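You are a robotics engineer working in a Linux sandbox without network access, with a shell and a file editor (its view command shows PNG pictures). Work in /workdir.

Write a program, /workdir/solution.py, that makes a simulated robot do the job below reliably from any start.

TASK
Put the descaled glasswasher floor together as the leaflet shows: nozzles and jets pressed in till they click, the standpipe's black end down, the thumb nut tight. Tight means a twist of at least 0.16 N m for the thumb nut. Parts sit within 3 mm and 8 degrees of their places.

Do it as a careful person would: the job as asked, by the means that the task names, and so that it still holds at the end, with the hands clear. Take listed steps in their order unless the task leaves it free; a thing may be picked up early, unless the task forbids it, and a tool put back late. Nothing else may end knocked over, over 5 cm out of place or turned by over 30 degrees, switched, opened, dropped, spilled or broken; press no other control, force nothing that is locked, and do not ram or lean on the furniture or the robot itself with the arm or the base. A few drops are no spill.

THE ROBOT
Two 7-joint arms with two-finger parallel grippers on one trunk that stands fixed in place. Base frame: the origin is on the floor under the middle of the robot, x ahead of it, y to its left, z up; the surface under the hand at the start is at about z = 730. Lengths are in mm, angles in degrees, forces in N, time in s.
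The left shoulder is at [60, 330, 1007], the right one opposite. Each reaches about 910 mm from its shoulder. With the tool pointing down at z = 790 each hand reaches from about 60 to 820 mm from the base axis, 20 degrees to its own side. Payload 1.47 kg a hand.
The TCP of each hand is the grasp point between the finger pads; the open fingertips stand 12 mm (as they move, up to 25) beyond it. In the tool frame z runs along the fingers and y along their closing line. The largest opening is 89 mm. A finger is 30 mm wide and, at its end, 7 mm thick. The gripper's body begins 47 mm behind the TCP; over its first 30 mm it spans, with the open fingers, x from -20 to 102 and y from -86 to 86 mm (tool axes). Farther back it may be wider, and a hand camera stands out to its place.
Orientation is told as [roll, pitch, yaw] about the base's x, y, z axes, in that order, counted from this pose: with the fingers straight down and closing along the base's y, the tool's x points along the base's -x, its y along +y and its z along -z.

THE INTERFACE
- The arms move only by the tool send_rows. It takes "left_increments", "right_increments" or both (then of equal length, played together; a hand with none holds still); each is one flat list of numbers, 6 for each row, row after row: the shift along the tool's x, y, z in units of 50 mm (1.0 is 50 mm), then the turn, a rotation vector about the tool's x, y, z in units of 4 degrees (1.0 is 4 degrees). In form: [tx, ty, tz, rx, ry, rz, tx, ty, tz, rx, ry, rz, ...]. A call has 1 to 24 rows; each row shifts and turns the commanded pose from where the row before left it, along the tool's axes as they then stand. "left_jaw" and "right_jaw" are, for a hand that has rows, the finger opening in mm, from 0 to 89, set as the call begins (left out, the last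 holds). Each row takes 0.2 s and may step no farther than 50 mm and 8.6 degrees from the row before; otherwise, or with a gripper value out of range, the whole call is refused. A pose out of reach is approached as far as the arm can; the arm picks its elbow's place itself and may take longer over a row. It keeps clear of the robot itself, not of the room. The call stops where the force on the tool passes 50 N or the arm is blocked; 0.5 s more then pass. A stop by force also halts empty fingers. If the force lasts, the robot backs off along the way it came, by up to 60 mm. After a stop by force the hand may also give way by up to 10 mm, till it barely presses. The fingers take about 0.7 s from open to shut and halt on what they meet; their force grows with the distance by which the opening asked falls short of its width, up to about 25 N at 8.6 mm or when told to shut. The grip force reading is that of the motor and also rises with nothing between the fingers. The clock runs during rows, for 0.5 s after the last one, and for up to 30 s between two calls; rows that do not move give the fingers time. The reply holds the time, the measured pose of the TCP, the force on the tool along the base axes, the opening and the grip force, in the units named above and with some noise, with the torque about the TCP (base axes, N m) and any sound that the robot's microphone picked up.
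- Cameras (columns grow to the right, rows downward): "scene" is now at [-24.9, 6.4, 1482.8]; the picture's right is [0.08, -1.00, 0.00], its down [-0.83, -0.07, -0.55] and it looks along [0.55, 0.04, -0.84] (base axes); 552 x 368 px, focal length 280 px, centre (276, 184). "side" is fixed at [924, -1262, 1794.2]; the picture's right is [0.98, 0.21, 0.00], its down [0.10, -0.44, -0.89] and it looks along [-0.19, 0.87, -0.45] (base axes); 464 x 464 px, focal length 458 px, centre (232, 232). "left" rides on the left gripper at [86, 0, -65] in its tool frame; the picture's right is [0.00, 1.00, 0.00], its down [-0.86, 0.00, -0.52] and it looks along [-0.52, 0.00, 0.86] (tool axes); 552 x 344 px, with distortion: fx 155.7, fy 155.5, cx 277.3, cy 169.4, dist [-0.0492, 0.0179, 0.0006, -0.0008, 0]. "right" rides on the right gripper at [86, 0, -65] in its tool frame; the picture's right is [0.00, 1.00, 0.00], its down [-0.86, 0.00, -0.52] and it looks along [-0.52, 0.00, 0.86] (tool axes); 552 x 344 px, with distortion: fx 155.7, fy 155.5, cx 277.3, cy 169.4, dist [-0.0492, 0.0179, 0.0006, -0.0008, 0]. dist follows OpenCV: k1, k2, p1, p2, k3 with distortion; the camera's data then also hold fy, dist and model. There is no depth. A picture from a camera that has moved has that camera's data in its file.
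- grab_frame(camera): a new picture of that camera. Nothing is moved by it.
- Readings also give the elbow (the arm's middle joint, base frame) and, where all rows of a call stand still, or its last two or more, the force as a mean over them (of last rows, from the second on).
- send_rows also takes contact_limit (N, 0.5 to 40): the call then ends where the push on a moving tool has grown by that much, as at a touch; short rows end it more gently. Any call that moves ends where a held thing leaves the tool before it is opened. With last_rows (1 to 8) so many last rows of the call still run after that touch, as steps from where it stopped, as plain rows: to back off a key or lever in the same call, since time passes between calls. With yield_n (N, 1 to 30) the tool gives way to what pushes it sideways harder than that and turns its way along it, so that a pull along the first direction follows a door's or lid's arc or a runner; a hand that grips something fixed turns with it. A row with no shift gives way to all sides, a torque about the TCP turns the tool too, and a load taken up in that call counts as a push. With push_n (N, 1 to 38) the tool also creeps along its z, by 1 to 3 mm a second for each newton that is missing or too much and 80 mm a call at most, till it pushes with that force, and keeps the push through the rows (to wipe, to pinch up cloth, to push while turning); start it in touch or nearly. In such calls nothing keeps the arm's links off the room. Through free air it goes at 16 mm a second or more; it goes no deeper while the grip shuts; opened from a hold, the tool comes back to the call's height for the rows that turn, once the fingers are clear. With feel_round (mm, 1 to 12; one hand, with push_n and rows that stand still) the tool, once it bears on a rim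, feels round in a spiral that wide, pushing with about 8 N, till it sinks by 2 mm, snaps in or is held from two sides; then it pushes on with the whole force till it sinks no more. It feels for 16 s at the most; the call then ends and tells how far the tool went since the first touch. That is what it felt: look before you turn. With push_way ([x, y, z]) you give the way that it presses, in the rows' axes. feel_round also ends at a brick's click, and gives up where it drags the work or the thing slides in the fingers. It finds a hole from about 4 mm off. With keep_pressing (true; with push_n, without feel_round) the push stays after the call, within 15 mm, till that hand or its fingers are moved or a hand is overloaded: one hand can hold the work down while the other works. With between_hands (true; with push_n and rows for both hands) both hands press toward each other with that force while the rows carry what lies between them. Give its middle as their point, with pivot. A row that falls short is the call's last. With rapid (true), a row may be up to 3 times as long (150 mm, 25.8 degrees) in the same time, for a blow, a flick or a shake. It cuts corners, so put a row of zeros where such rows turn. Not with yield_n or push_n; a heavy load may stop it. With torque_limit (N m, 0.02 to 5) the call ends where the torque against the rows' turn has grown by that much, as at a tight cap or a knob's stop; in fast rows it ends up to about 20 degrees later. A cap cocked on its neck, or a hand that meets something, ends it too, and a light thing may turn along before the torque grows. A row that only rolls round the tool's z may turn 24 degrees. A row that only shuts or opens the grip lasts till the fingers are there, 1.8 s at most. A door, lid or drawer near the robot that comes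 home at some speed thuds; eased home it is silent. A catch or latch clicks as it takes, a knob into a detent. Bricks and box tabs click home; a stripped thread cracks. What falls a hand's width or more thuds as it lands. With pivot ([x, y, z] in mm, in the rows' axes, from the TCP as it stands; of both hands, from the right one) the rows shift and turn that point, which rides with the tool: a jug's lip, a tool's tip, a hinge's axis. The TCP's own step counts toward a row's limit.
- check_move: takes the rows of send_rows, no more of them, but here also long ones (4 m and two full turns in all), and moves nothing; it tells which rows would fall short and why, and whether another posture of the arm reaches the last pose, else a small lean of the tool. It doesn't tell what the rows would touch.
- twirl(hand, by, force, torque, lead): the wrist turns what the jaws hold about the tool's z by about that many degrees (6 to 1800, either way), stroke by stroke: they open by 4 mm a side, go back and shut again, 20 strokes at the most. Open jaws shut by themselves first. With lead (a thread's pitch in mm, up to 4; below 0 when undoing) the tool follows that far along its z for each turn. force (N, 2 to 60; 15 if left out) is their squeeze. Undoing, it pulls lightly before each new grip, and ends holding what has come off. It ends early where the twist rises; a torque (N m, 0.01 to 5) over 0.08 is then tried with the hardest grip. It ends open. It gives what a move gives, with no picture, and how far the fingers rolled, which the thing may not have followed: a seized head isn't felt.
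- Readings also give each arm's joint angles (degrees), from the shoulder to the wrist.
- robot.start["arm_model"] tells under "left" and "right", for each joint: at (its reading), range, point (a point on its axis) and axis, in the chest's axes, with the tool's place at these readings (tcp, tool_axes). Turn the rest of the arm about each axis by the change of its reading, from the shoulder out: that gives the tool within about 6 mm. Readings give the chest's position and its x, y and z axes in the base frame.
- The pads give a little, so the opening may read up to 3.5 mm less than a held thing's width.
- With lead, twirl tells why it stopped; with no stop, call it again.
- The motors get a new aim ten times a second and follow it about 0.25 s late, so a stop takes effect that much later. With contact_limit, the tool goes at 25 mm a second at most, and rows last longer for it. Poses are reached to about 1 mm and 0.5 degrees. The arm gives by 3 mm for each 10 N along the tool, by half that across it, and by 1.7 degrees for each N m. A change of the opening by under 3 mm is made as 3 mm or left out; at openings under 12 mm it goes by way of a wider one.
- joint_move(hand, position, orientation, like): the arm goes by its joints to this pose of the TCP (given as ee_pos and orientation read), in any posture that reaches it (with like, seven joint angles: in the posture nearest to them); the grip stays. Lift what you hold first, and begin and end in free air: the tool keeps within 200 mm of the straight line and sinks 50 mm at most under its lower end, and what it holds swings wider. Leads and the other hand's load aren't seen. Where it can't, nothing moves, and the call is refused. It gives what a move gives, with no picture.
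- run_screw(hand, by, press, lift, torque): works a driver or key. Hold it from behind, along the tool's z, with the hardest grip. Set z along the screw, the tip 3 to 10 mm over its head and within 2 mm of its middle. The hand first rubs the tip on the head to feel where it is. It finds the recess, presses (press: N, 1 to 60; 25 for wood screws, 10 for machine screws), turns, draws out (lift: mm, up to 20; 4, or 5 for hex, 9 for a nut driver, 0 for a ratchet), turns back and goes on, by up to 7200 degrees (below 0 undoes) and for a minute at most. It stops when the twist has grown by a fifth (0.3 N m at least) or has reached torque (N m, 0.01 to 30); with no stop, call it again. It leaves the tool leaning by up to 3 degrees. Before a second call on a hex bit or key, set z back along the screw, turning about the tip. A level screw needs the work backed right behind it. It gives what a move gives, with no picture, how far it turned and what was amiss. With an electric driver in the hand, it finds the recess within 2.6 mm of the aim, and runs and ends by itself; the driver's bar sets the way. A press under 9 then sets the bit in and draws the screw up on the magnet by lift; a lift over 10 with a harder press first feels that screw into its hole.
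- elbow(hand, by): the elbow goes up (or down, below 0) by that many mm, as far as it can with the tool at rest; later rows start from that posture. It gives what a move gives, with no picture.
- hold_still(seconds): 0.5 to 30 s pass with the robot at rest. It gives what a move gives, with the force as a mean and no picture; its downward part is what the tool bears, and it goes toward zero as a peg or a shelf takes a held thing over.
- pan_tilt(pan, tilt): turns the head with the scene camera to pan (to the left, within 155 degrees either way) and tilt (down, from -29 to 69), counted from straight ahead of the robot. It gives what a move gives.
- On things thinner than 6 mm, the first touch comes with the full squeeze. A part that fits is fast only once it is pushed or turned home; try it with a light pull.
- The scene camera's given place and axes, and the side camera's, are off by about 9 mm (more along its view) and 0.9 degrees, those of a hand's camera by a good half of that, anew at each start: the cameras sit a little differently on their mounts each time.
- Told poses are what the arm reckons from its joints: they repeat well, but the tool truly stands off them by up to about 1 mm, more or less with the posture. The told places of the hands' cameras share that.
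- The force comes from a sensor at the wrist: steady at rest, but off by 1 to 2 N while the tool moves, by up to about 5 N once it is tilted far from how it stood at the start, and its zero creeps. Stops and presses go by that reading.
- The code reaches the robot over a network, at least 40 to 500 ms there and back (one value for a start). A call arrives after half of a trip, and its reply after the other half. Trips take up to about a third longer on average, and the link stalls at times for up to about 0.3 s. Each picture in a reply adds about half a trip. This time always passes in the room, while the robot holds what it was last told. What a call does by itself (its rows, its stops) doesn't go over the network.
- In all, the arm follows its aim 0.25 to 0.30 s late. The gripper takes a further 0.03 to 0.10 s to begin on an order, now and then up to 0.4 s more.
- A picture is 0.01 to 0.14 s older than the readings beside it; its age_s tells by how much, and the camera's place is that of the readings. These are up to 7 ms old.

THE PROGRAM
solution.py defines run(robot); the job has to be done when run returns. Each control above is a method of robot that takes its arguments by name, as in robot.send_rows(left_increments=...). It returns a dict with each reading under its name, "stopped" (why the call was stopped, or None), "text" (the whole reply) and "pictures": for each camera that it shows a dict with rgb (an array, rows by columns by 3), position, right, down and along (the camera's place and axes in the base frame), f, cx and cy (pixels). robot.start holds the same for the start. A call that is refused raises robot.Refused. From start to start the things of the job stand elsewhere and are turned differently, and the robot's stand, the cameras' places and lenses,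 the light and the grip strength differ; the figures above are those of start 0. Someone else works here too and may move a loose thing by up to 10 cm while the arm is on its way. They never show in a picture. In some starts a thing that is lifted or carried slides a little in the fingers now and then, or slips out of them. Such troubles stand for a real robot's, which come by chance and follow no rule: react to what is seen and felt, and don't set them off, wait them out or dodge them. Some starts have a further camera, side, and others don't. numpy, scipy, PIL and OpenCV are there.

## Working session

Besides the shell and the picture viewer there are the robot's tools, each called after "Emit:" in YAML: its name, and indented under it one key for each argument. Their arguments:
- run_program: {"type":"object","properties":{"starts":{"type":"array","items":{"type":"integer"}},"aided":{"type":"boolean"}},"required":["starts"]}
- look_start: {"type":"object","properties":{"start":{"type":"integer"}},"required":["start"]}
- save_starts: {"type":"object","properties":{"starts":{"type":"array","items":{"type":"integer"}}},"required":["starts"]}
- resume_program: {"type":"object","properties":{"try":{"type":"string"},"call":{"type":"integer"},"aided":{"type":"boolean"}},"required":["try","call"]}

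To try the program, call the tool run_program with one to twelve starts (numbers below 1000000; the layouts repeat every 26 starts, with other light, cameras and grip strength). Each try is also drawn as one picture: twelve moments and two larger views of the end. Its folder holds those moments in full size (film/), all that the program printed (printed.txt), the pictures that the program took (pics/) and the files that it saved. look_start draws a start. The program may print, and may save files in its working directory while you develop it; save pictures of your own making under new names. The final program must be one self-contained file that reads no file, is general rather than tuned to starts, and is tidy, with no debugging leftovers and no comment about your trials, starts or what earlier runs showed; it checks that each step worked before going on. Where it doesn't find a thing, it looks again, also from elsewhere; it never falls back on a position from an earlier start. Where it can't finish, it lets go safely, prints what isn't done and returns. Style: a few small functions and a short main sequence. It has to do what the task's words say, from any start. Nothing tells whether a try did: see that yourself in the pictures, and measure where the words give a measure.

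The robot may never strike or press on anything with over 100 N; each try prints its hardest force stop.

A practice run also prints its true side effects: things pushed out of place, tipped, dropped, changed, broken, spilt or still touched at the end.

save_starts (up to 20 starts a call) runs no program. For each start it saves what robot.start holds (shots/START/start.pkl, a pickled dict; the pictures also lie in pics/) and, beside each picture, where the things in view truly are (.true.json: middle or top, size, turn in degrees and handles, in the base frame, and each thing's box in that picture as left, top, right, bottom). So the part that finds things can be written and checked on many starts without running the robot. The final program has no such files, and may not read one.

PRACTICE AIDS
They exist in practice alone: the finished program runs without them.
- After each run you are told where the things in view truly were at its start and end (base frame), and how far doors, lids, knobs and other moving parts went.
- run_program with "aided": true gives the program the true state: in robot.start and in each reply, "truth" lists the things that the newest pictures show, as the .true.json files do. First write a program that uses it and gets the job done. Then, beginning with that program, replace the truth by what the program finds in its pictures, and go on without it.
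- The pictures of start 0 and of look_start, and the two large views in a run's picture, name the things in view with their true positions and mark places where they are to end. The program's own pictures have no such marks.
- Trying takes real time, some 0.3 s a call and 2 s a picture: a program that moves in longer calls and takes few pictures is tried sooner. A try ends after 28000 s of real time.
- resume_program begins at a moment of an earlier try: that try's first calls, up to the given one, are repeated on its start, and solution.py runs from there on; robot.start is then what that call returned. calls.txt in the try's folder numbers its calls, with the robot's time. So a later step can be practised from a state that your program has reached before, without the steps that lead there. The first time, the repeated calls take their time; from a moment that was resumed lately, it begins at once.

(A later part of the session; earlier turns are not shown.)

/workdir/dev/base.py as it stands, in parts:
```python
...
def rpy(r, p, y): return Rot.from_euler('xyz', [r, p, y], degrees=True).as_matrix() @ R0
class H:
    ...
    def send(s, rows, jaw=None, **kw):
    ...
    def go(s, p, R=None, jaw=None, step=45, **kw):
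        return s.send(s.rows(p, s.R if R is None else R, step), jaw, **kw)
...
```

```bash
cd /workdir/runs/004_start0; ls . pics film; head -40 printed.txt; head -20 calls.txt
```

```text
.:
calls.txt
film
film.png
pics
printed.txt
solution.py

film:
00_0s.png
01_12s.png
02_17s.png
03_30s.png
04_41s.png
05_53s.png
06_59s.png
07_72s.png
08_83s.png
09_93s.png
10_100s.png
11_113s.png

pics:
000_left.json
000_left.png
000_right.json
000_right.png
000_scene.json
000_scene.png
000_side.json
000_side.png
005_left.json
005_left.png
007_left.json
007_left.png
010_left.json
010_left.png
012_left.json
012_left.png
014_left.json
014_left.png
017_left.json
017_left.png
022_left.json
022_left.png
025_left.json
025_left.png
030_left.json
030_left.png
032_left.json
032_left.png
037_left.json
037_left.png
039_left.json
039_left.png
044_left.json
044_left.png
049_left.json
049_left.png
054_left.json
054_left.png
060_right.json
060_right.png
065_right.json
065_right.png
070_right.json
070_right.png
075_right.json
075_right.png
080_right.json
080_right.png
085_right.json
085_right.png
090_right.json
090_right.png
094_right.json
094_right.png
096_right.json
096_right.png
098_right.json
098_right.png
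right n 6 dt 1.49 clk 1.9 [ 400.  -399.8 1000.2] [0.2, 0.0, 0.1] F [0.3, 0.4, 0.4] T [-0.04, 0.05, 0.0] open 88.8 0.1 None [] J [59.1, -49.2, -52.7, 132.9, -37.1, 83.7, -157.0]
left n 5 dt 1.34 clk 3.7 [ 449.4  199.4 1050. ] [0.0, -35.0, 0.2] F [0.6, 0.3, -0.1] T [-0.07, 0.06, -0.05] open 88.8 0.1 None [] J [29.6, -36.3, -5.6, 147.9, -27.8, 38.8, -138.4]
left n 9 dt 2.32 clk 7.1 [ 820.5  129.6 1048.8] [0.1, -35.1, -0.4] F [0.7, 0.3, -0.2] T [-0.06, 0.09, -0.05] open 88.8 0.0 None [] J [20.9, 42.4, -7.2, 57.1, -6.6, 47.1, -160.2]
grab 1.9307470321655273 ['stopped', 'text', 'taken', 'truth', 'pictures']
left n 3 dt 1.93 clk 9.9 [ 819.6   45.4 1045.5] [-0.1, -34.9, 0.1] F [1.0, 0.4, -0.2] T [-0.07, 0.1, -0.04] open 88.8 0.1 None [] J [25.3, 64.8, -8.6, 17.4, -6.2, 65.9, -155.1]
grab 1.0411968231201172 ['stopped', 'text', 'taken', 'truth', 'pictures']
left n 4 dt 1.79 clk 12.1 [ 818.    40.5 1045.9] [0.0, -34.9, 0.1] F [0.9, 0.4, -0.1] T [-0.08, 0.11, -0.05] open 88.8 0.0 None [] J [26.5, 61.4, -9.6, 23.7, -5.9, 63.1, -154.5]
grab 1.419208288192749 ['stopped', 'text', 'taken', 'truth', 'pictures']
left n 4 dt 1.36 clk 14.1 [ 797.3  -29.4 1001.3] [-0.1, -35.2, -0.1] F [0.7, 0.3, -0.1] T [-0.07, 0.09, -0.05] open 88.8 0.0 None [] J [32.5, 64.8, -10.9, 24.9, -8.1, 60.0, -147.4]
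grab 1.0056695938110352 ['stopped', 'text', 'taken', 'truth', 'pictures']
left n 2 dt 1.62 clk 16.8 [780.3  17.4 957.9] [-0.2, -34.9, 0.4] F [0.8, 0.1, -0.1] T [-0.05, 0.1, -0.04] open 88.8 0.0 None [] J [31.5, 45.6, -8.4, 65.7, -15.0, 38.6, -143.1]
grab 1.0019128322601318 ['stopped', 'text', 'taken', 'truth', 'pictures']
left n 3 dt 1.83 clk 19.4 [779.3 128.2 956.3] [0.0, -35.1, -0.1] F [0.7, 0.4, -0.1] T [-0.08, 0.1, -0.05] open 88.8 0.0 None [] J [21.5, 35.1, -5.7, 83.8, -14.6, 28.4, -151.5]
grab 1.036867380142212 ['stopped', 'text', 'taken', 'truth', 'pictures']
taken
left n 9 dt 2.59 clk 23.3 [ 449.7  301.9 1000.2] [-0.1, 0.0, -0.1] F [0.1, 0.1, 0.1] T [-0.03, 0.02, 0.01] open 88.8 0.1 None [] J [13.2, -16.5, -8.3, 128.3, -2.4, 68.1, -173.9]
left n 6 dt 2.73 clk 26.1 [341.  503.2 901.8] [0.0, 0.0, -0.1] F [-0.2, 0.0, 0.3] T [0.0, 0.0, 0.01] open 88.8 0.0 None [] J [35.3, -47.9, -60.8, 147.1, -44.2, 68.5, -175.4]
left n 3 dt 1.22 clk 27.5 [360.1 503.1 785.2] [0.0, 0.2, -0.1] F [0.1, -0.2, 0.4] T [0.02, 0.01, 0.01] open 88.8 0.0 None [] J [55.9, -46.4, -90.8, 148.6, -64.1, 53.7, -164.6]
left n 2 dt 1.60 clk 29.9 [310.1 503.  783.7] [0.0, 0.0, -0.1] F [0.0, -0.1, 0.1] T [0.03, 0.02, 0.01] open 88.8 0.1 None [] J [40.9, -47.8, -84.7, 156.8, -66.1, 53.8, -168.3]
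left n 3 dt 1.16 clk 31.8 [339.8 502.5 900. ] [0.1, -0.1, -0.1] F [0.1, 0.5, 0.1] T [-0.07, 0.02, 0.01] open 88.8 0.1 None [] J [38.3, -52.6, -62.6, 147.1, -48.1, 71.7, -172.2]
left n 4 dt 1.34 clk 33.5 [344.1 361.8 900.1] [0.1, 0.0, -0.1] F [0.0, 0.0, 0.1] T [-0.01, 0.01, 0.02] open 88.8 0.2 None [] J [46.1, -49.3, -49.2, 155.5, -38.6, 67.2, -153.9]
left n 3 dt 1.10 clk 35.0 [363.6 362.6 785. ] [0.1, 0.3, -0.2] F [0.0, 0.0, 0.3] T [0.0, 0.02, 0.01] open 88.8 0.2 None [] J [63.0, -26.5, -77.3, 159.0, -46.4, 37.1, -153.0]
left n 2 dt 1.04 clk 36.6 [313.4 361.7 785.4] [0.0, -0.2, -0.1] F [0.1, -0.4, 0.2] T [0.03, 0.02, 0.02] open 88.8 0.1 None [] J [45.9, -35.4, -66.3, 168.1, -53.4, 41.2, -150.7]
left n 3 dt 1.13 clk 38.5 [344.7 362.4 899.7] [0.0, -0.2, -0.1] F [0.2, 0.4, 0.3] T [-0.08, 0.02, 0.0] open 88.8 0.0 None [] J [45.9, -49.2, -49.3, 155.6, -38.7, 66.8, -154.0]
left n 3 dt 1.65 clk 40.7 [362.9 451.9 900.2] [0.0, 0.0, -0.1] F [0.0, 0.1, 0.1] T [-0.02, 0.01, 0.01] open 88.8 0.0 None [] J [43.2, -47.1, -59.7, 148.1, -43.3, 67.5, -166.5]
left n 3 dt 1.70 clk 42.1 [382.6 453.7 785.8] [0.0, 0.2, -0.1] F [0.5, -0.3, 0.1] T [0.03, 0.07, 0.0] open 88.8 0.0 None [] J [64.3, -33.8, -91.0, 150.2, -53.9, 43.6, -162.2]
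left n 2 dt 1.31 clk 43.9 [333.9 452.9 784.3] [0.0, -0.1, -0.1] F [0.4, 0.0, 0.1] T [-0.01, 0.07, 0.01] open 88.8 0.2 None [] J [47.3, -36.3, -81.2, 158.9, -57.4, 44.0, -163.5]
left n 3 dt 1.38 clk 45.8 [362.4 452.1 899.1] [0.0, -0.2, -0.1] F [-0.2, 0.2, 0.2] T [-0.04, -0.02, 0.0] open 88.8 0.0 None [] J [41.7, -45.6, -58.9, 148.5, -42.1, 66.1, -167.6]
left n 7 dt 2.65 clk 48.0 [648.7 471.1 899.4] [0.0, 0.2, 0.0] F [0.4, 0.3, 0.4] T [-0.04, 0.06, 0.01] open 88.8 0.1 None [] J [121.4, -50.6, -112.6, 84.9, -47.2, 76.3, -167.3]
left n 3 dt 1.93 clk 50.2 [669.3 470.3 785. ] [0.0, 0.0, -0.1] F [0.2, 0.2, 0.2] T [-0.04, 0.04, 0.0] open 88.8 0.1 None [] J [127.1, -61.0, -120.8, 83.8, -54.9, 66.8, -164.7]
left n 3 dt 1.74 clk 52.8 [649.6 469.8 900. ] [0.0, 0.0, -0.1] F [-0.1, 0.1, 0.1] T [-0.02, 0.0, 0.01] open 88.8 0.1 None [] J [121.6, -50.4, -112.6, 85.1, -47.2, 76.1, -167.2]
left n 4 dt 2.15 clk 55.2 [510.6 429.3 900.5] [0.0, 0.0, -0.1] F [0.1, 0.1, 0.0] T [-0.02, 0.03, 0.0] open 88.8 0.0 None [] J [87.3, -36.6, -90.1, 122.3, -41.4, 64.5, -162.2]
left n 3 dt 1.12 clk 56.6 [529.6 430.3 785. ] [0.0, 0.2, -0.2] F [0.2, -0.1, 0.5] T [0.0, 0.03, 0.03] open 88.8 0.1 None [] J [104.6, -44.0, -112.5, 122.0, -53.8, 52.8, -155.8]
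left n 3 dt 1.77 clk 59.3 [509.4 430.2 899.7] [0.0, 0.0, -0.1] F [0.1, 0.2, 0.0] T [-0.04, 0.04, 0.01] open 88.8 0.1 None [] J [87.0, -35.3, -90.5, 122.7, -40.2, 63.6, -163.0]
left n 3 dt 1.56 clk 60.7 [510.  300.8 899.3] [0.2, 0.0, 0.0] F [0.1, 0.6, -0.1] T [-0.08, 0.04, 0.02] open 88.8 0.2 None [] J [100.3, -31.0, -89.2, 125.1, -36.3, 61.0, -149.0]
left n 3 dt 1.17 clk 62.3 [529.8 298.9 784.9] [0.0, 0.0, -0.1] F [0.2, 0.6, 0.1] T [-0.09, 0.04, 0.02] open 88.8 0.1 None [] J [121.1, -39.1, -114.9, 124.7, -49.6, 48.7, -142.0]
left n 3 dt 1.20 clk 64.1 [510.1 300.7 900.4] [0.1, -0.2, -0.1] F [0.1, 0.8, 0.1] T [-0.1, 0.03, 0.0] open 88.8 0.0 None [] J [99.8, -29.9, -89.1, 125.4, -35.2, 60.2, -150.0]
left n 4 dt 1.31 clk 65.8 [ 450.1  399.5 1000.6] [0.0, -0.3, -0.1] F [0.0, 0.2, 0.1] T [-0.03, 0.01, 0.02] open 88.8 0.1 None [] J [67.5, -41.0, -61.2, 125.0, -35.8, 79.7, -159.4]
right n 2 dt 1.47 clk 67.0 [ 385.4 -415.   920.4] [0.1, 0.1, 0.1] F [0.6, 0.4, 0.4] T [-0.06, 0.1, 0.0] open 88.8 0.1 None [] J [55.3, -50.7, -60.5, 143.9, -44.6, 73.4, -157.1]
right n 3 dt 1.06 clk 68.4 [ 383.9 -415.7  789.8] [0.0, 0.3, 0.1] F [0.0, 0.2, 0.4] T [-0.03, 0.0, 0.01] open 88.8 0.1 None [] J [67.3, -43.2, -87.8, 151.1, -61.0, 51.5, -151.3]
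1 1.9 s send_rows
2 3.7 s send_rows
3 7.1 s send_rows
4 7.4 s grab_frame
5 9.9 s send_rows
6 10.2 s grab_frame
7 12.1 s send_rows
8 12.4 s grab_frame
9 14.1 s send_rows
10 14.4 s grab_frame
11 16.8 s send_rows
12 17.1 s grab_frame
13 19.4 s send_rows
14 19.7 s grab_frame
15 23.3 s send_rows
16 26.1 s send_rows
17 27.5 s send_rows
18 27.8 s grab_frame
19 29.9 s send_rows
20 30.2 s grab_frame
```

View /workdir/runs/004_start0/film.png

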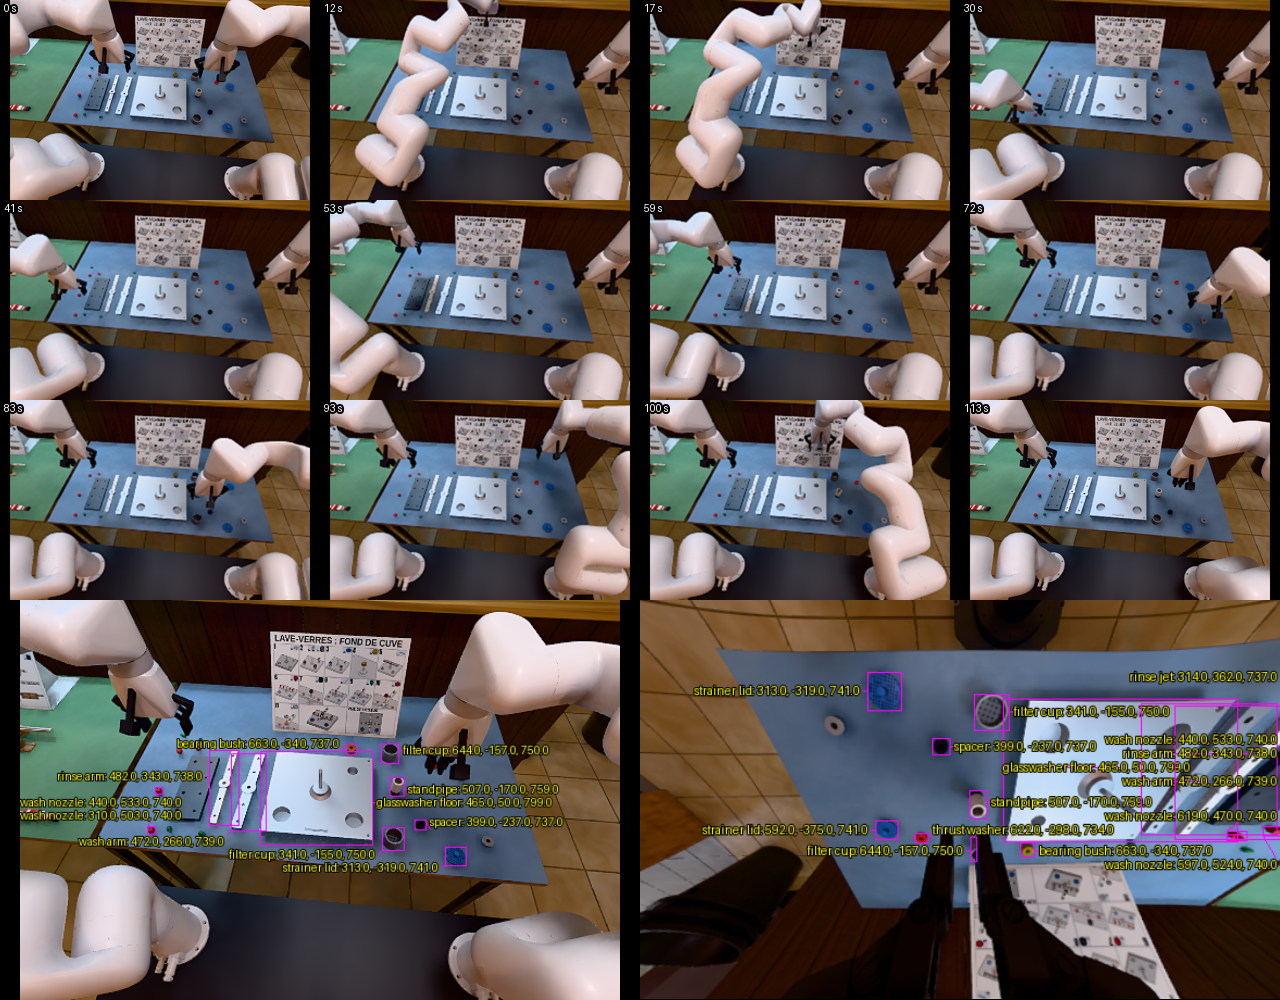

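```bash
cd /workdir/dev; cat > vt.py <<'EOF'
import json, numpy as np, cv2
def load(path):
    c=json.load(open(path.replace('.png','.json')))
    c={k:(np.array(v) if isinstance(v,list) else v) for k,v in c.items()}
    c['rgb']=cv2.imread(path)[...,::-1].copy()
    return c
def proj(c,P):
    d=np.asarray(P,float)-c['position']
    z=d@c['along']; x=d@c['right']/z; y=d@c['down']/z
    k1,k2,p1,p2,k3=c.get('dist',[0]*5)
    r2=x*x+y*y; g=1+k1*r2+k2*r2**2+k3*r2**3
    xd=x*g+2*p1*x*y+p2*(r2+2*x*x); yd=y*g+p1*(r2+2*y*y)+2*p2*x*y
    return np.stack([c['f']*xd+c['cx'],c.get('fy',c['f'])*yd+c['cy']],-1)
def rect(c,o,u,v,w,h,s):
    a,b=np.meshgrid(np.arange(w*s)/s,np.arange(h*s)/s)
    P=np.array(o)+a[...,None]*np.array(u)+b[...,None]*np.array(v)
    m=proj(c,P).astype(np.float32)
    return cv2.remap(c['rgb'],m[...,0],m[...,1],cv2.INTER_CUBIC)
def save(p,im): cv2.imwrite(p,im[...,::-1])
EOF
python3 -c "
from vt import *
up=np.array([.41,0,.91])
ims=[]
for n in (5,7,17,14):
    c=load(f'../runs/004_start0/pics/{n:03d}_left.png')
    ims.append(rect(c,np.array([805,240,868])+170*up,[0,-1,0],-up,450,330,2))
save('/tmp/a.png',np.vstack([np.hstack(ims[:2]),np.hstack(ims[2:])]))
"
```

```text
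(no output)
```

View /tmp/a.png

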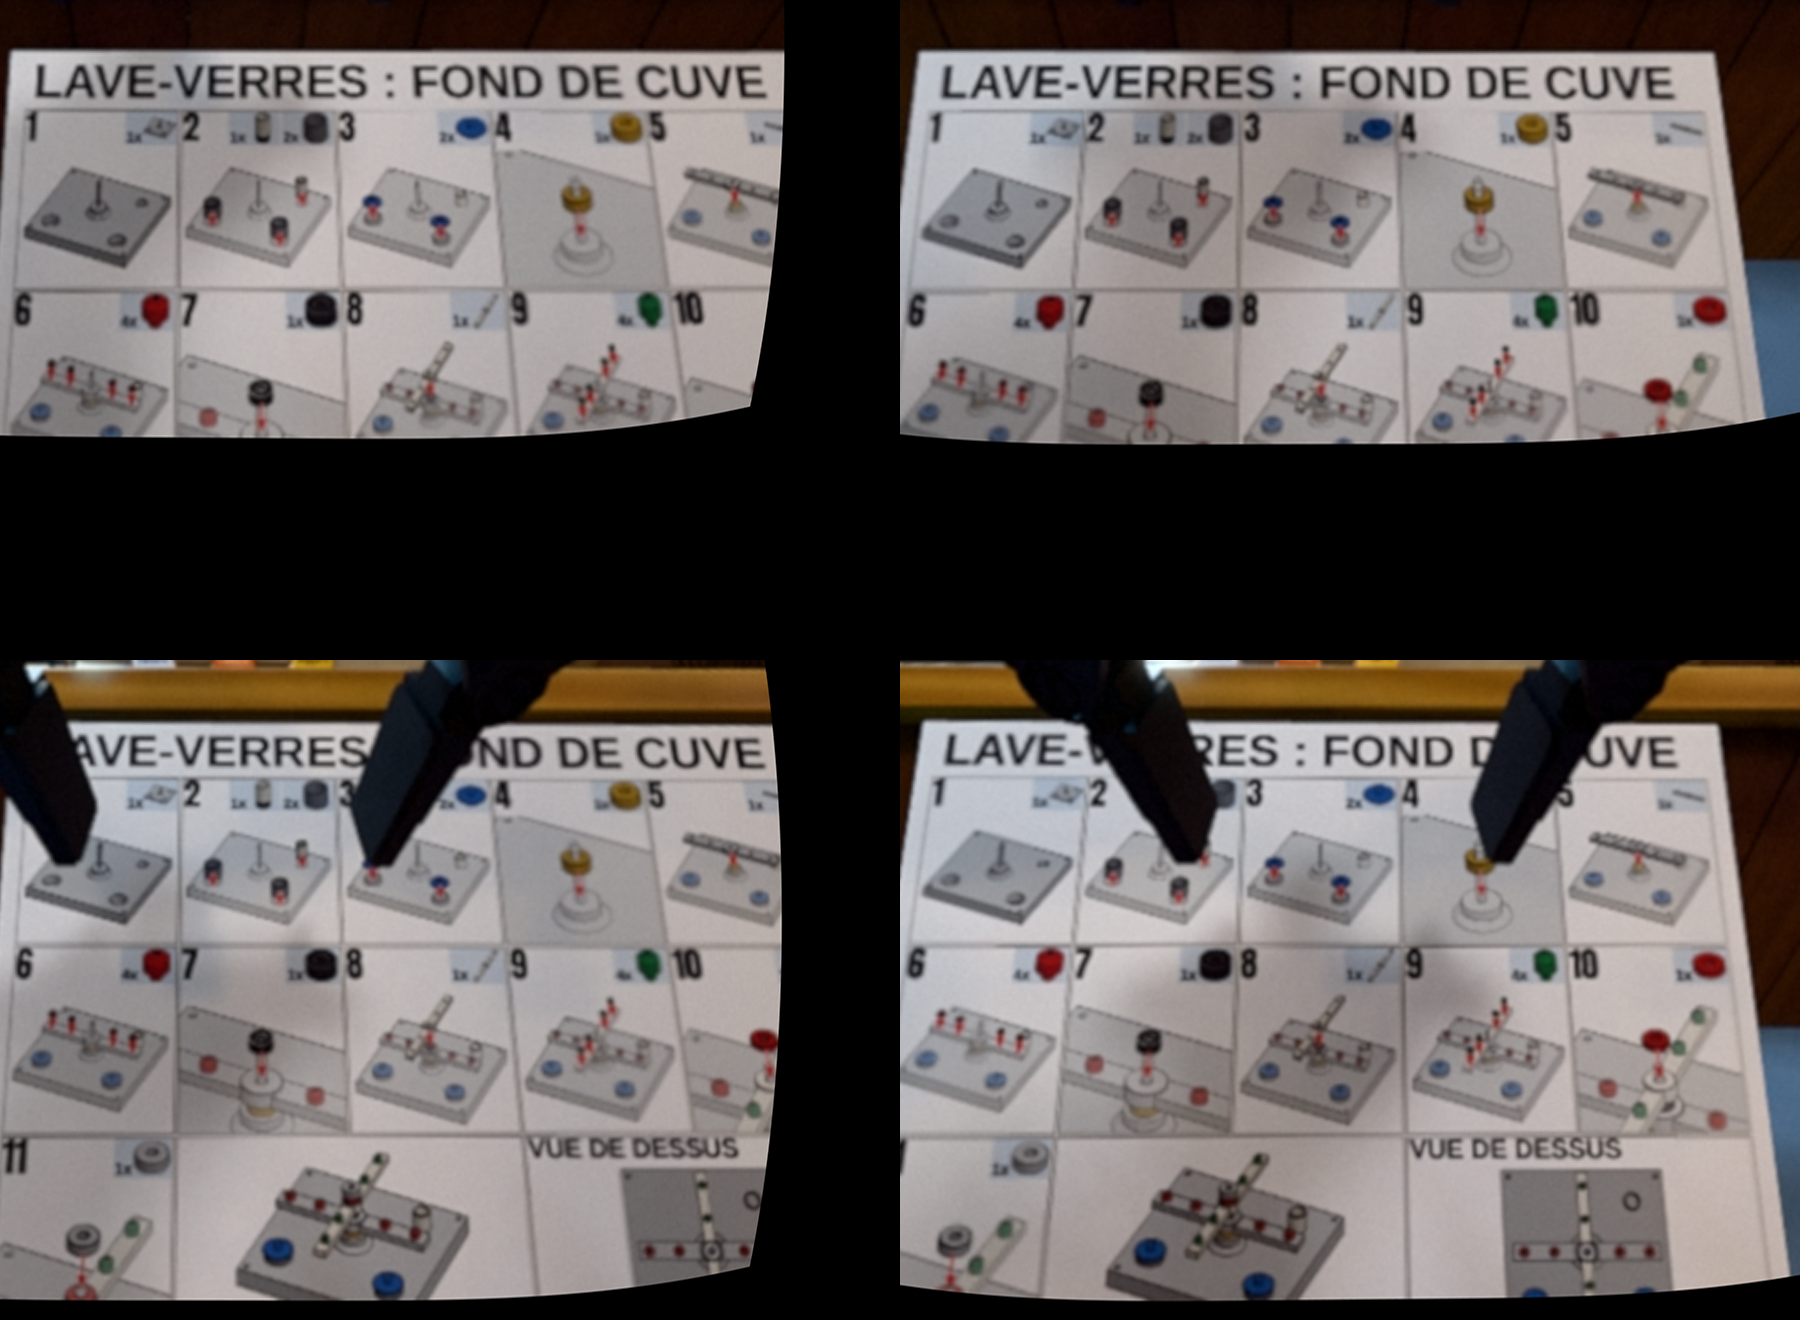

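```bash
cd /workdir/dev; cat >> vt.py <<'EOF'
def montage(paths,out,cols=3,s=1.0,crop=None):
    ims=[]
    for p in paths:
        im=cv2.imread(p)
        if crop: im=im[crop[1]:crop[3],crop[0]:crop[2]]
        im=cv2.resize(im,None,fx=s,fy=s,interpolation=cv2.INTER_CUBIC)
        cv2.putText(im,p.split('/')[-1][:-4],(4,16),0,0.55,(0,255,255),1)
        ims.append(im)
    h=max(i.shape[0] for i in ims); w=max(i.shape[1] for i in ims)
    ims=[cv2.copyMakeBorder(i,0,h-i.shape[0],0,w-i.shape[1],0) for i in ims]
    while len(ims)%cols: ims.append(np.zeros_like(ims[0]))
    cv2.imwrite(out,np.vstack([np.hstack(ims[i:i+cols]) for i in range(0,len(ims),cols)]))
EOF
python3 -c "
from vt import *
montage([f'../runs/004_start0/pics/{n:03d}_left.png' for n in (22,25,30,32,37,39,44,49,54)],'/tmp/a.png',3,2,(130,20,430,260))
montage([f'../runs/004_start0/pics/{n:03d}_right.png' for n in (60,65,70,75,80,85,90,94,96)],'/tmp/b.png',3,2,(130,20,430,260))
"
```

```text
(no output)
```

View /tmp/a.png

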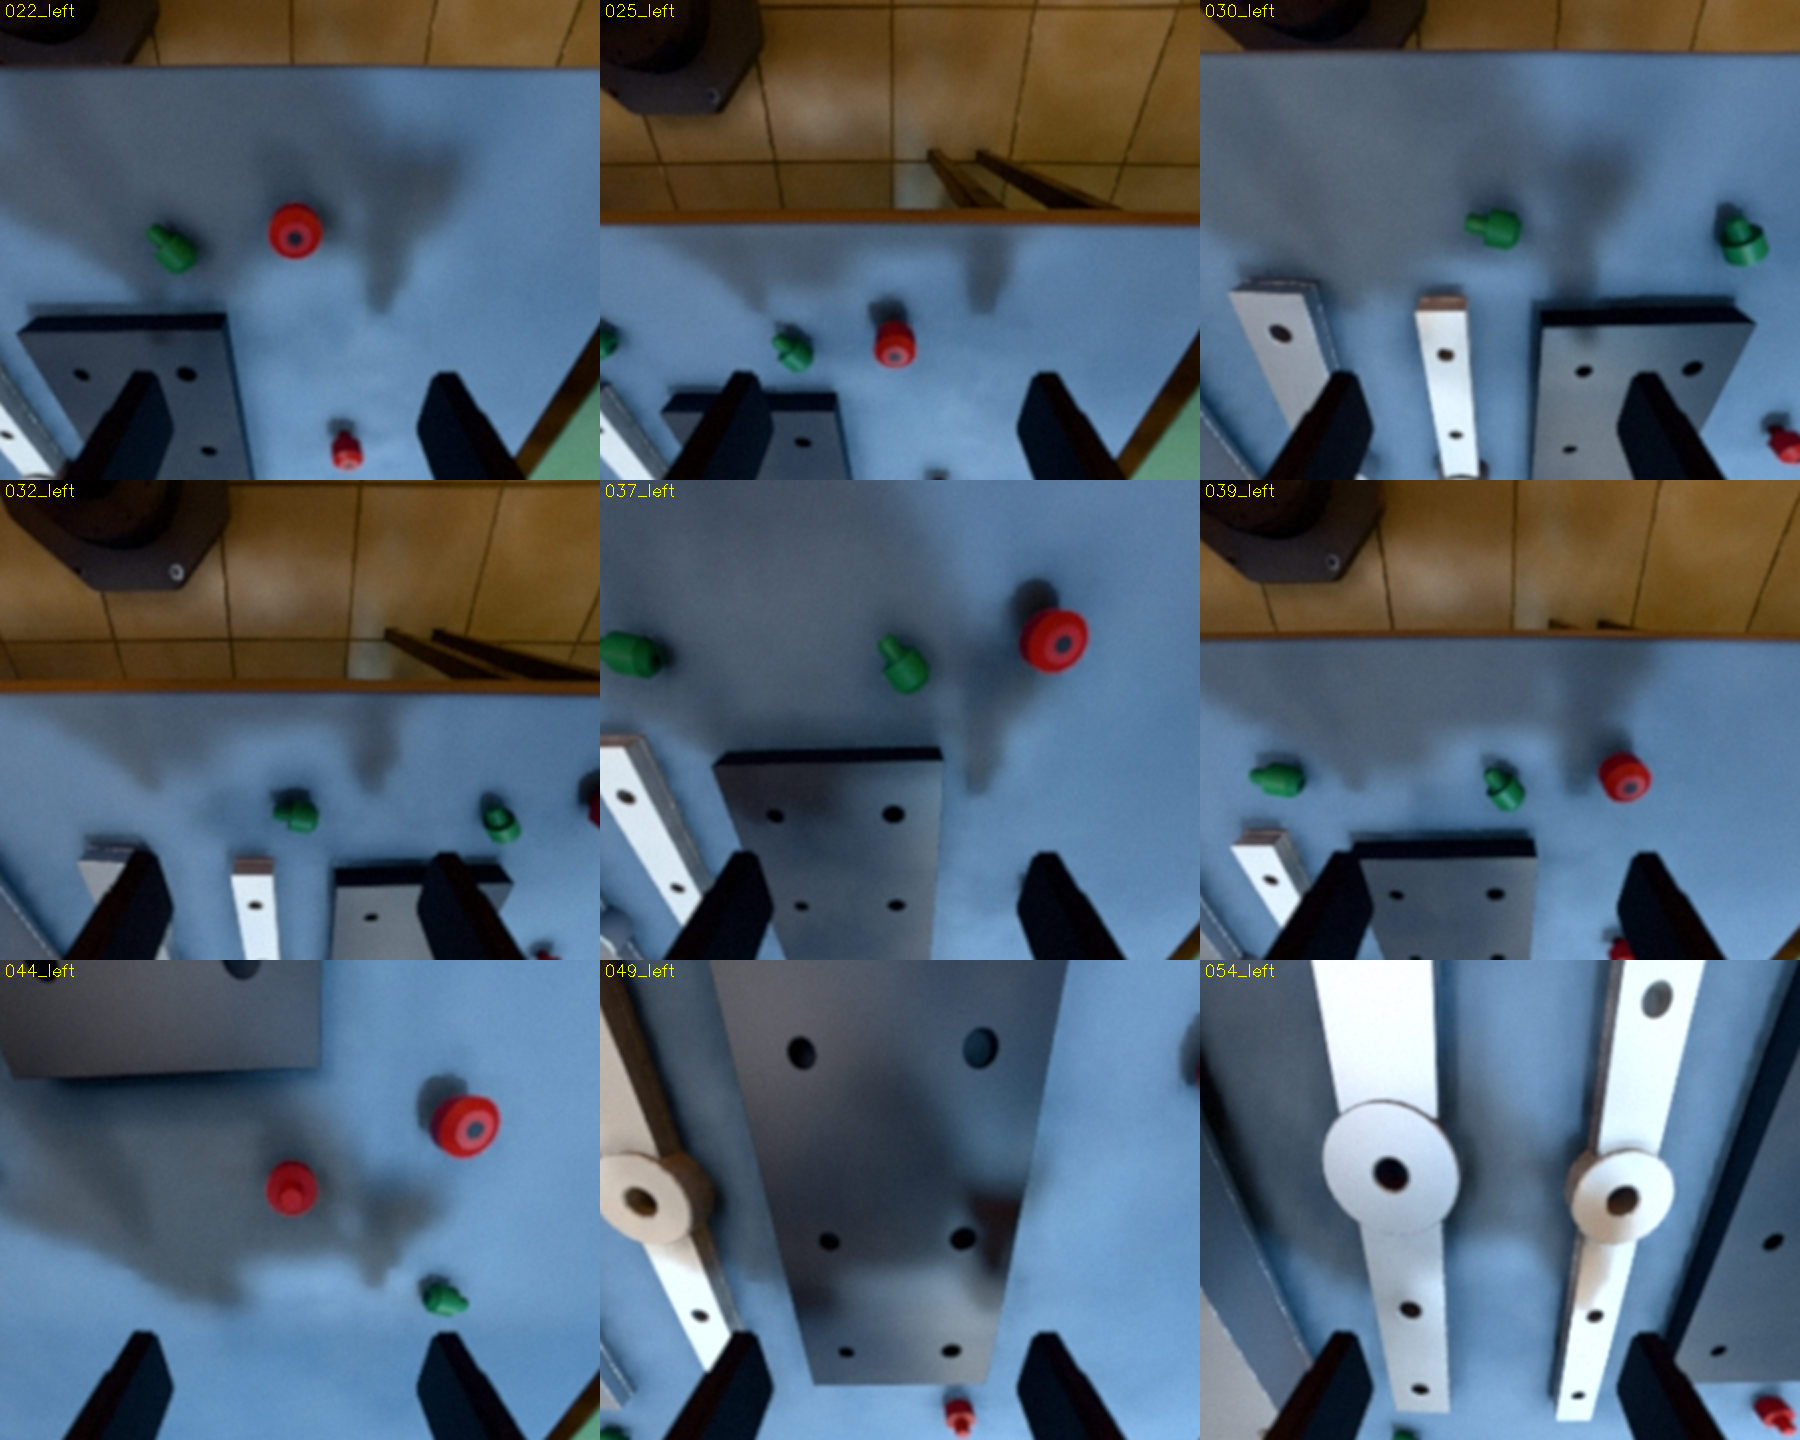

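View /tmp/b.png

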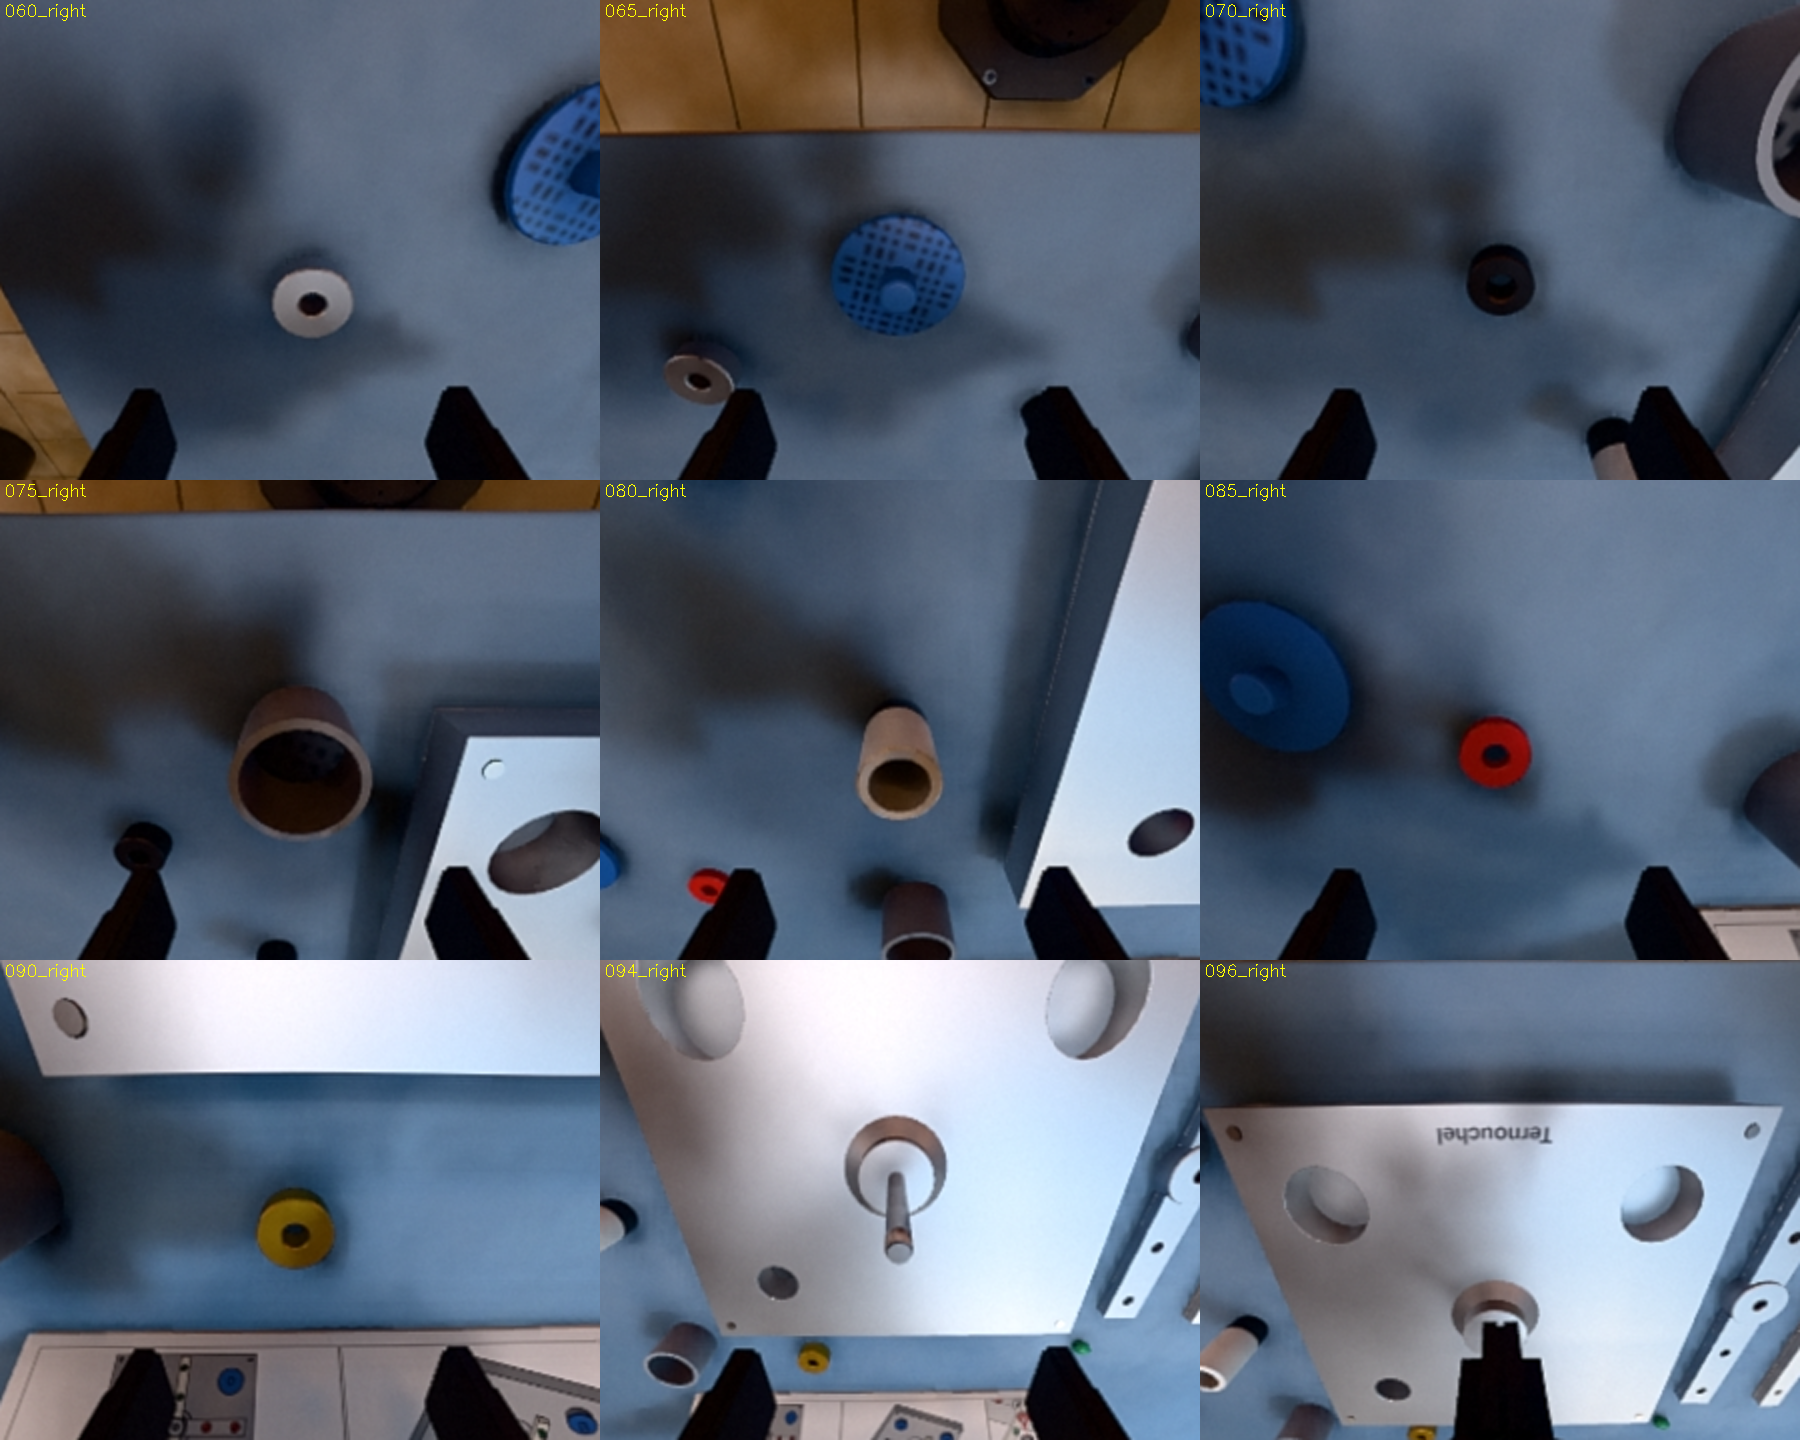

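```bash
cd /workdir/dev; cat > ex2.py <<'EOF'
import pickle
LOG=[]
def snap(h):
    r = h.r.grab_frame(camera=h.side)
    LOG.append(dict(side=h.side, p=h.p.copy(), R=h.R.copy(), pic=r['pictures'][h.side], truth=r.get('truth'), opening=h.rep[h.side+'_opening'], J=h.rep[h.side+'_joint angles']))
def touch(h, x, y, z0, z1):
    h.go([x, y, 930]); h.go([x, y, z0])
    h.go([x, y, z1], step=3, contact_limit=3)
    print('TOUCH', x, y, h.p, h.rep['text'].split('\n')[0:2], h.rep['stopped'])
    h.go([x, y, 930])
def run(robot):
    L, R = H(robot, 'left'), H(robot, 'right')
    L.go([400, 450, 1000])
    def look(h, tgt, yaw, d, pitch=0):
        Rm = rpy(0, pitch, yaw)
        ax = Rm @ np.array([-0.25, 0, 0.968])
        h.go(np.array(tgt) - d * ax - Rm @ np.array([86, 0, -65.]), Rm)
        snap(h)
    for yaw, d in [(0, 300), (0,230), (-60, 230), (-120, 230), (-180, 230), (-240, 230), (-180, 300), (-90, 300)]:
        look(R, [465, 50, 765], yaw, d)
    print(R.rep['text'])
    R.go([465, 0, 950], rpy(0,0,0))
    for p in [(380, 50, 900), (420, -50, 830), (420, 150, 830), (590, -50, 830)]:
        R.go([p[0], p[1], 930]); R.go(p); snap(R); R.go([p[0], p[1], 930])
    for jaw in (70, 50, 30, 18, 0):
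        R.go([560, 130, 830 if jaw<70 else 930], jaw=jaw); R.send([np.zeros(6)]*2); snap(R)
    touch(R, 560, 130, 810, 770)
    touch(R, 465, 50, 905, 880)
    touch(R, 380, -50, 800, 750)
    touch(R, 480, -300, 770, 745)
    R.go([480, -300, 930], jaw=89)
    touch(R, 480, -300, 760, 735)
    # low views of the right parts
    for p in [(355, -415), (592, -375), (507, -170), (622,-298)]:
        Rm = rpy(0, -20, -90 if p[0]==507 else 0)
        R.go([p[0], p[1], 900], Rm)
        R.go([p[0], p[1], 815 if p[0]==507 else 785], Rm); snap(R)
        R.go([p[0], p[1], 900], Rm)
    R.go([400, -400, 1000], rpy(0,0,0))
    for yaw, d in [(0, 300), (0,230), (60, 230), (120, 230), (180, 230), (240, 230), (180, 300), (90, 300)]:
        look(L, [465, 50, 765], -yaw, d)
    print(L.rep['text'])
    L.go([465, 300, 950], rpy(0,0,0))
    for p in [(480, 300, 830), (580, 300, 830), (530, 430, 830)]:
        L.go(p); snap(L)
    pickle.dump(LOG, open('log.pkl', 'wb'))
EOF
cat base.py ex2.py > ../solution.py; grep -o '"truth.*' ../runs/004_start0/pics/022_left.json | head -3
```

```text
(no output)
```

Emit:
run_program:
  starts: [0]
  aided: true

```text
start 0: the program ran to its end; ended at 159 s after 110 calls; force stops 0; side effects: none; picture: runs/005_start0/film.png
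truly, at the start (base frame, mm): glasswasher floor middle [465.0, 50.0, 799.0], turned -90.0 degrees; filter cup middle [341.0, -155.0, 750.0], turned -20.0 degrees; strainer lid middle [313.0, -319.0, 741.0], turned 163.0 degrees; filter cup middle [644.0, -157.0, 750.0], turned -60.0 degrees; strainer lid middle [592.0, -375.0, 741.0], turned 153.0 degrees; standpipe middle [507.0, -170.0, 759.0], turned 11.0 degrees; bearing bush middle [663.0, -34.0, 737.0], turned 78.0 degrees; wash arm middle [472.0, 266.0, 739.0], turned -3.0 degrees; spacer middle [399.0, -237.0, 737.0], turned 19.0 degrees; rinse arm middle [482.0, 343.0, 738.0], turned 1.0 degrees; thrust washer middle [622.0, -298.0, 734.0], turned -62.0 degrees; wash nozzle middle [440.0, 533.0, 740.0], turned 162.0 degrees; wash nozzle middle [619.0, 470.0, 740.0], turned 173.0 degrees; wash nozzle middle [310.0, 503.0, 740.0], turned -26.0 degrees; wash nozzle middle [597.0, 524.0, 740.0], turned -41.0 degrees; rinse jet middle [314.0, 362.0, 737.0], turned -102.0 degrees
truly, at the end (base frame, mm): glasswasher floor middle [465.0, 50.0, 799.0], turned -90.0 degrees; filter cup middle [341.0, -155.0, 750.0], turned -20.0 degrees; strainer lid middle [313.0, -319.0, 741.0], turned 163.0 degrees; filter cup middle [644.0, -157.0, 750.0], turned -60.0 degrees; strainer lid middle [592.0, -375.0, 741.0], turned 153.0 degrees; standpipe middle [507.0, -170.0, 759.0], turned 11.0 degrees; bearing bush middle [663.0, -34.0, 737.0], turned 78.0 degrees; wash arm middle [472.0, 266.0, 739.0], turned -3.0 degrees; spacer middle [399.0, -237.0, 737.0], turned 19.0 degrees; rinse arm middle [482.0, 343.0, 738.0], turned 1.0 degrees; thrust washer middle [622.0, -298.0, 734.0], turned -62.0 degrees; wash nozzle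 middle [440.0, 533.0, 740.0], turned 162.0 degrees; wash nozzle middle [619.0, 470.0, 740.0], turned 173.0 degrees; wash nozzle middle [310.0, 503.0, 740.0], turned -26.0 degrees; wash nozzle middle [597.0, 524.0, 740.0], turned -41.0 degrees; rinse jet middle [653.0, 241.0, 737.0], turned 62.0 degrees
0.1, -0.3, -79.2] F [0.5, 0.4, -0.3] T [-0.06, 0.09, 0.01] open 88.8 0.1 None [] J [-19.5, 98.1, 120.0, 105.4, -90.2, 120.7, -175.5]
left n 13 dt 0.96 clk 145.9 [469.8  24.8 922.3] [0.0, -0.1, -79.2] F [0.4, 0.2, 0.0] T [-0.03, 0.06, 0.02] open 88.8 0.1 None [] J [-19.4, 97.8, 120.0, 105.3, -90.1, 120.8, -175.5]
left n 21 dt 0.95 clk 147.3 [469.8  24.8 922.3] [0.0, -0.1, -79.2] F [0.5, 0.2, 0.0] T [-0.04, 0.07, 0.02] open 88.8 0.1 None [] J [-19.4, 97.8, 120.0, 105.3, -90.1, 120.8, -175.5]
left n 13 dt 0.94 clk 148.8 [469.8  24.8 922.3] [0.0, -0.1, -79.2] F [0.4, 0.2, 0.1] T [-0.04, 0.05, 0.02] open 88.8 0.0 None [] J [-19.4, 97.8, 120.0, 105.3, -90.1, 120.8, -175.5]
left n 2 dt 0.93 clk 150.2 [469.8  24.8 922.3] [0.0, -0.1, -79.2] F [0.3, 0.4, 0.0] T [-0.06, 0.05, 0.02] open 88.8 0.1 None [] J [-19.4, 97.8, 120.0, 105.3, -90.1, 120.8, -175.5]
clock: 150.2
left_ee_pos: [469.8, 24.8, 922.3]
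left_orientation: [0.0, -0.1, -79.2]
left_contact_force: [0.3, 0.4, 0.0]
left_ft_torque: [-0.06, 0.05, 0.02]
left_opening: 88.8
left_grasp_force: 0.1
left_joint angles: [-19.4, 97.8, 120.0, 105.3, -90.1, 120.8, -175.5]
left_elbow: [351.9, 385.1, 992.9]
left hand out of reach, approached as far as the arm can: row 1 (row 1: joint 7 at its end (1 is at the shoulder); short by 35.0 mm and 5.0 degrees)
right_ee_pos: [400.5, -399.1, 998.5]
right_orientation: [-0.1, -0.3, 0.0]
right_contact_force: [0.0, 0.1, 0.3]
right_ft_torque: [0.0, 0.0, 0.0]
right_opening: 88.8
right_grasp_force: 0.1
right_joint angles: [58.9, -49.2, -52.5, 133.4, -37.4, 83.2, -156.6]
right_elbow: [-8.1, -523.1, 1223.0]
left joints allow a turn about the tool's z of: [0.0, -350.0]
chest position: [-0.1, 0.1, 1007.1]
chest axes: [[1.0, 0.0, 0.0], [0.0, 1.0, 0.0], [0.0, 0.0, 1.0]]
head pan, tilt: [4.7, 56.7]
left n 10 dt 2.26 clk 153.5 [464.3 300.1 950. ] [-0.2, -0.2, 0.0] F [0.2, 0.2, 0.1] T [-0.03, 0.05, 0.02] open 88.8 0.0 None [] J [-62.8, 99.7, 125.5, 123.7, -77.5, 124.5, -118.2]
left n 3 dt 1.19 clk 154.9 [479.2 300.5 829.9] [0.1, 0.2, 0.3] F [0.4, 0.0, 0.1] T [-0.04, 0.06, 0.01] open 88.8 0.0 None [] J [-72.9, 99.2, 104.7, 130.4, -87.4, 107.3, -123.0]
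left n 3 dt 1.50 clk 156.8 [580.7 299.7 830.6] [0.0, 0.3, 0.3] F [0.5, 0.1, -0.1] T [-0.02, 0.06, 0.01] open 88.8 0.0 None [] J [-58.9, 95.7, 103.9, 108.4, -90.8, 105.2, -131.0]
left n 4 dt 1.64 clk 158.8 [529.7 429.9 830.4] [-0.1, 0.0, 0.2] F [0.2, 0.1, 0.3] T [-0.02, 0.06, 0.01] open 88.8 0.1 None [] J [-80.1, 98.7, 105.1, 118.0, -90.7, 107.3, -143.1]
```

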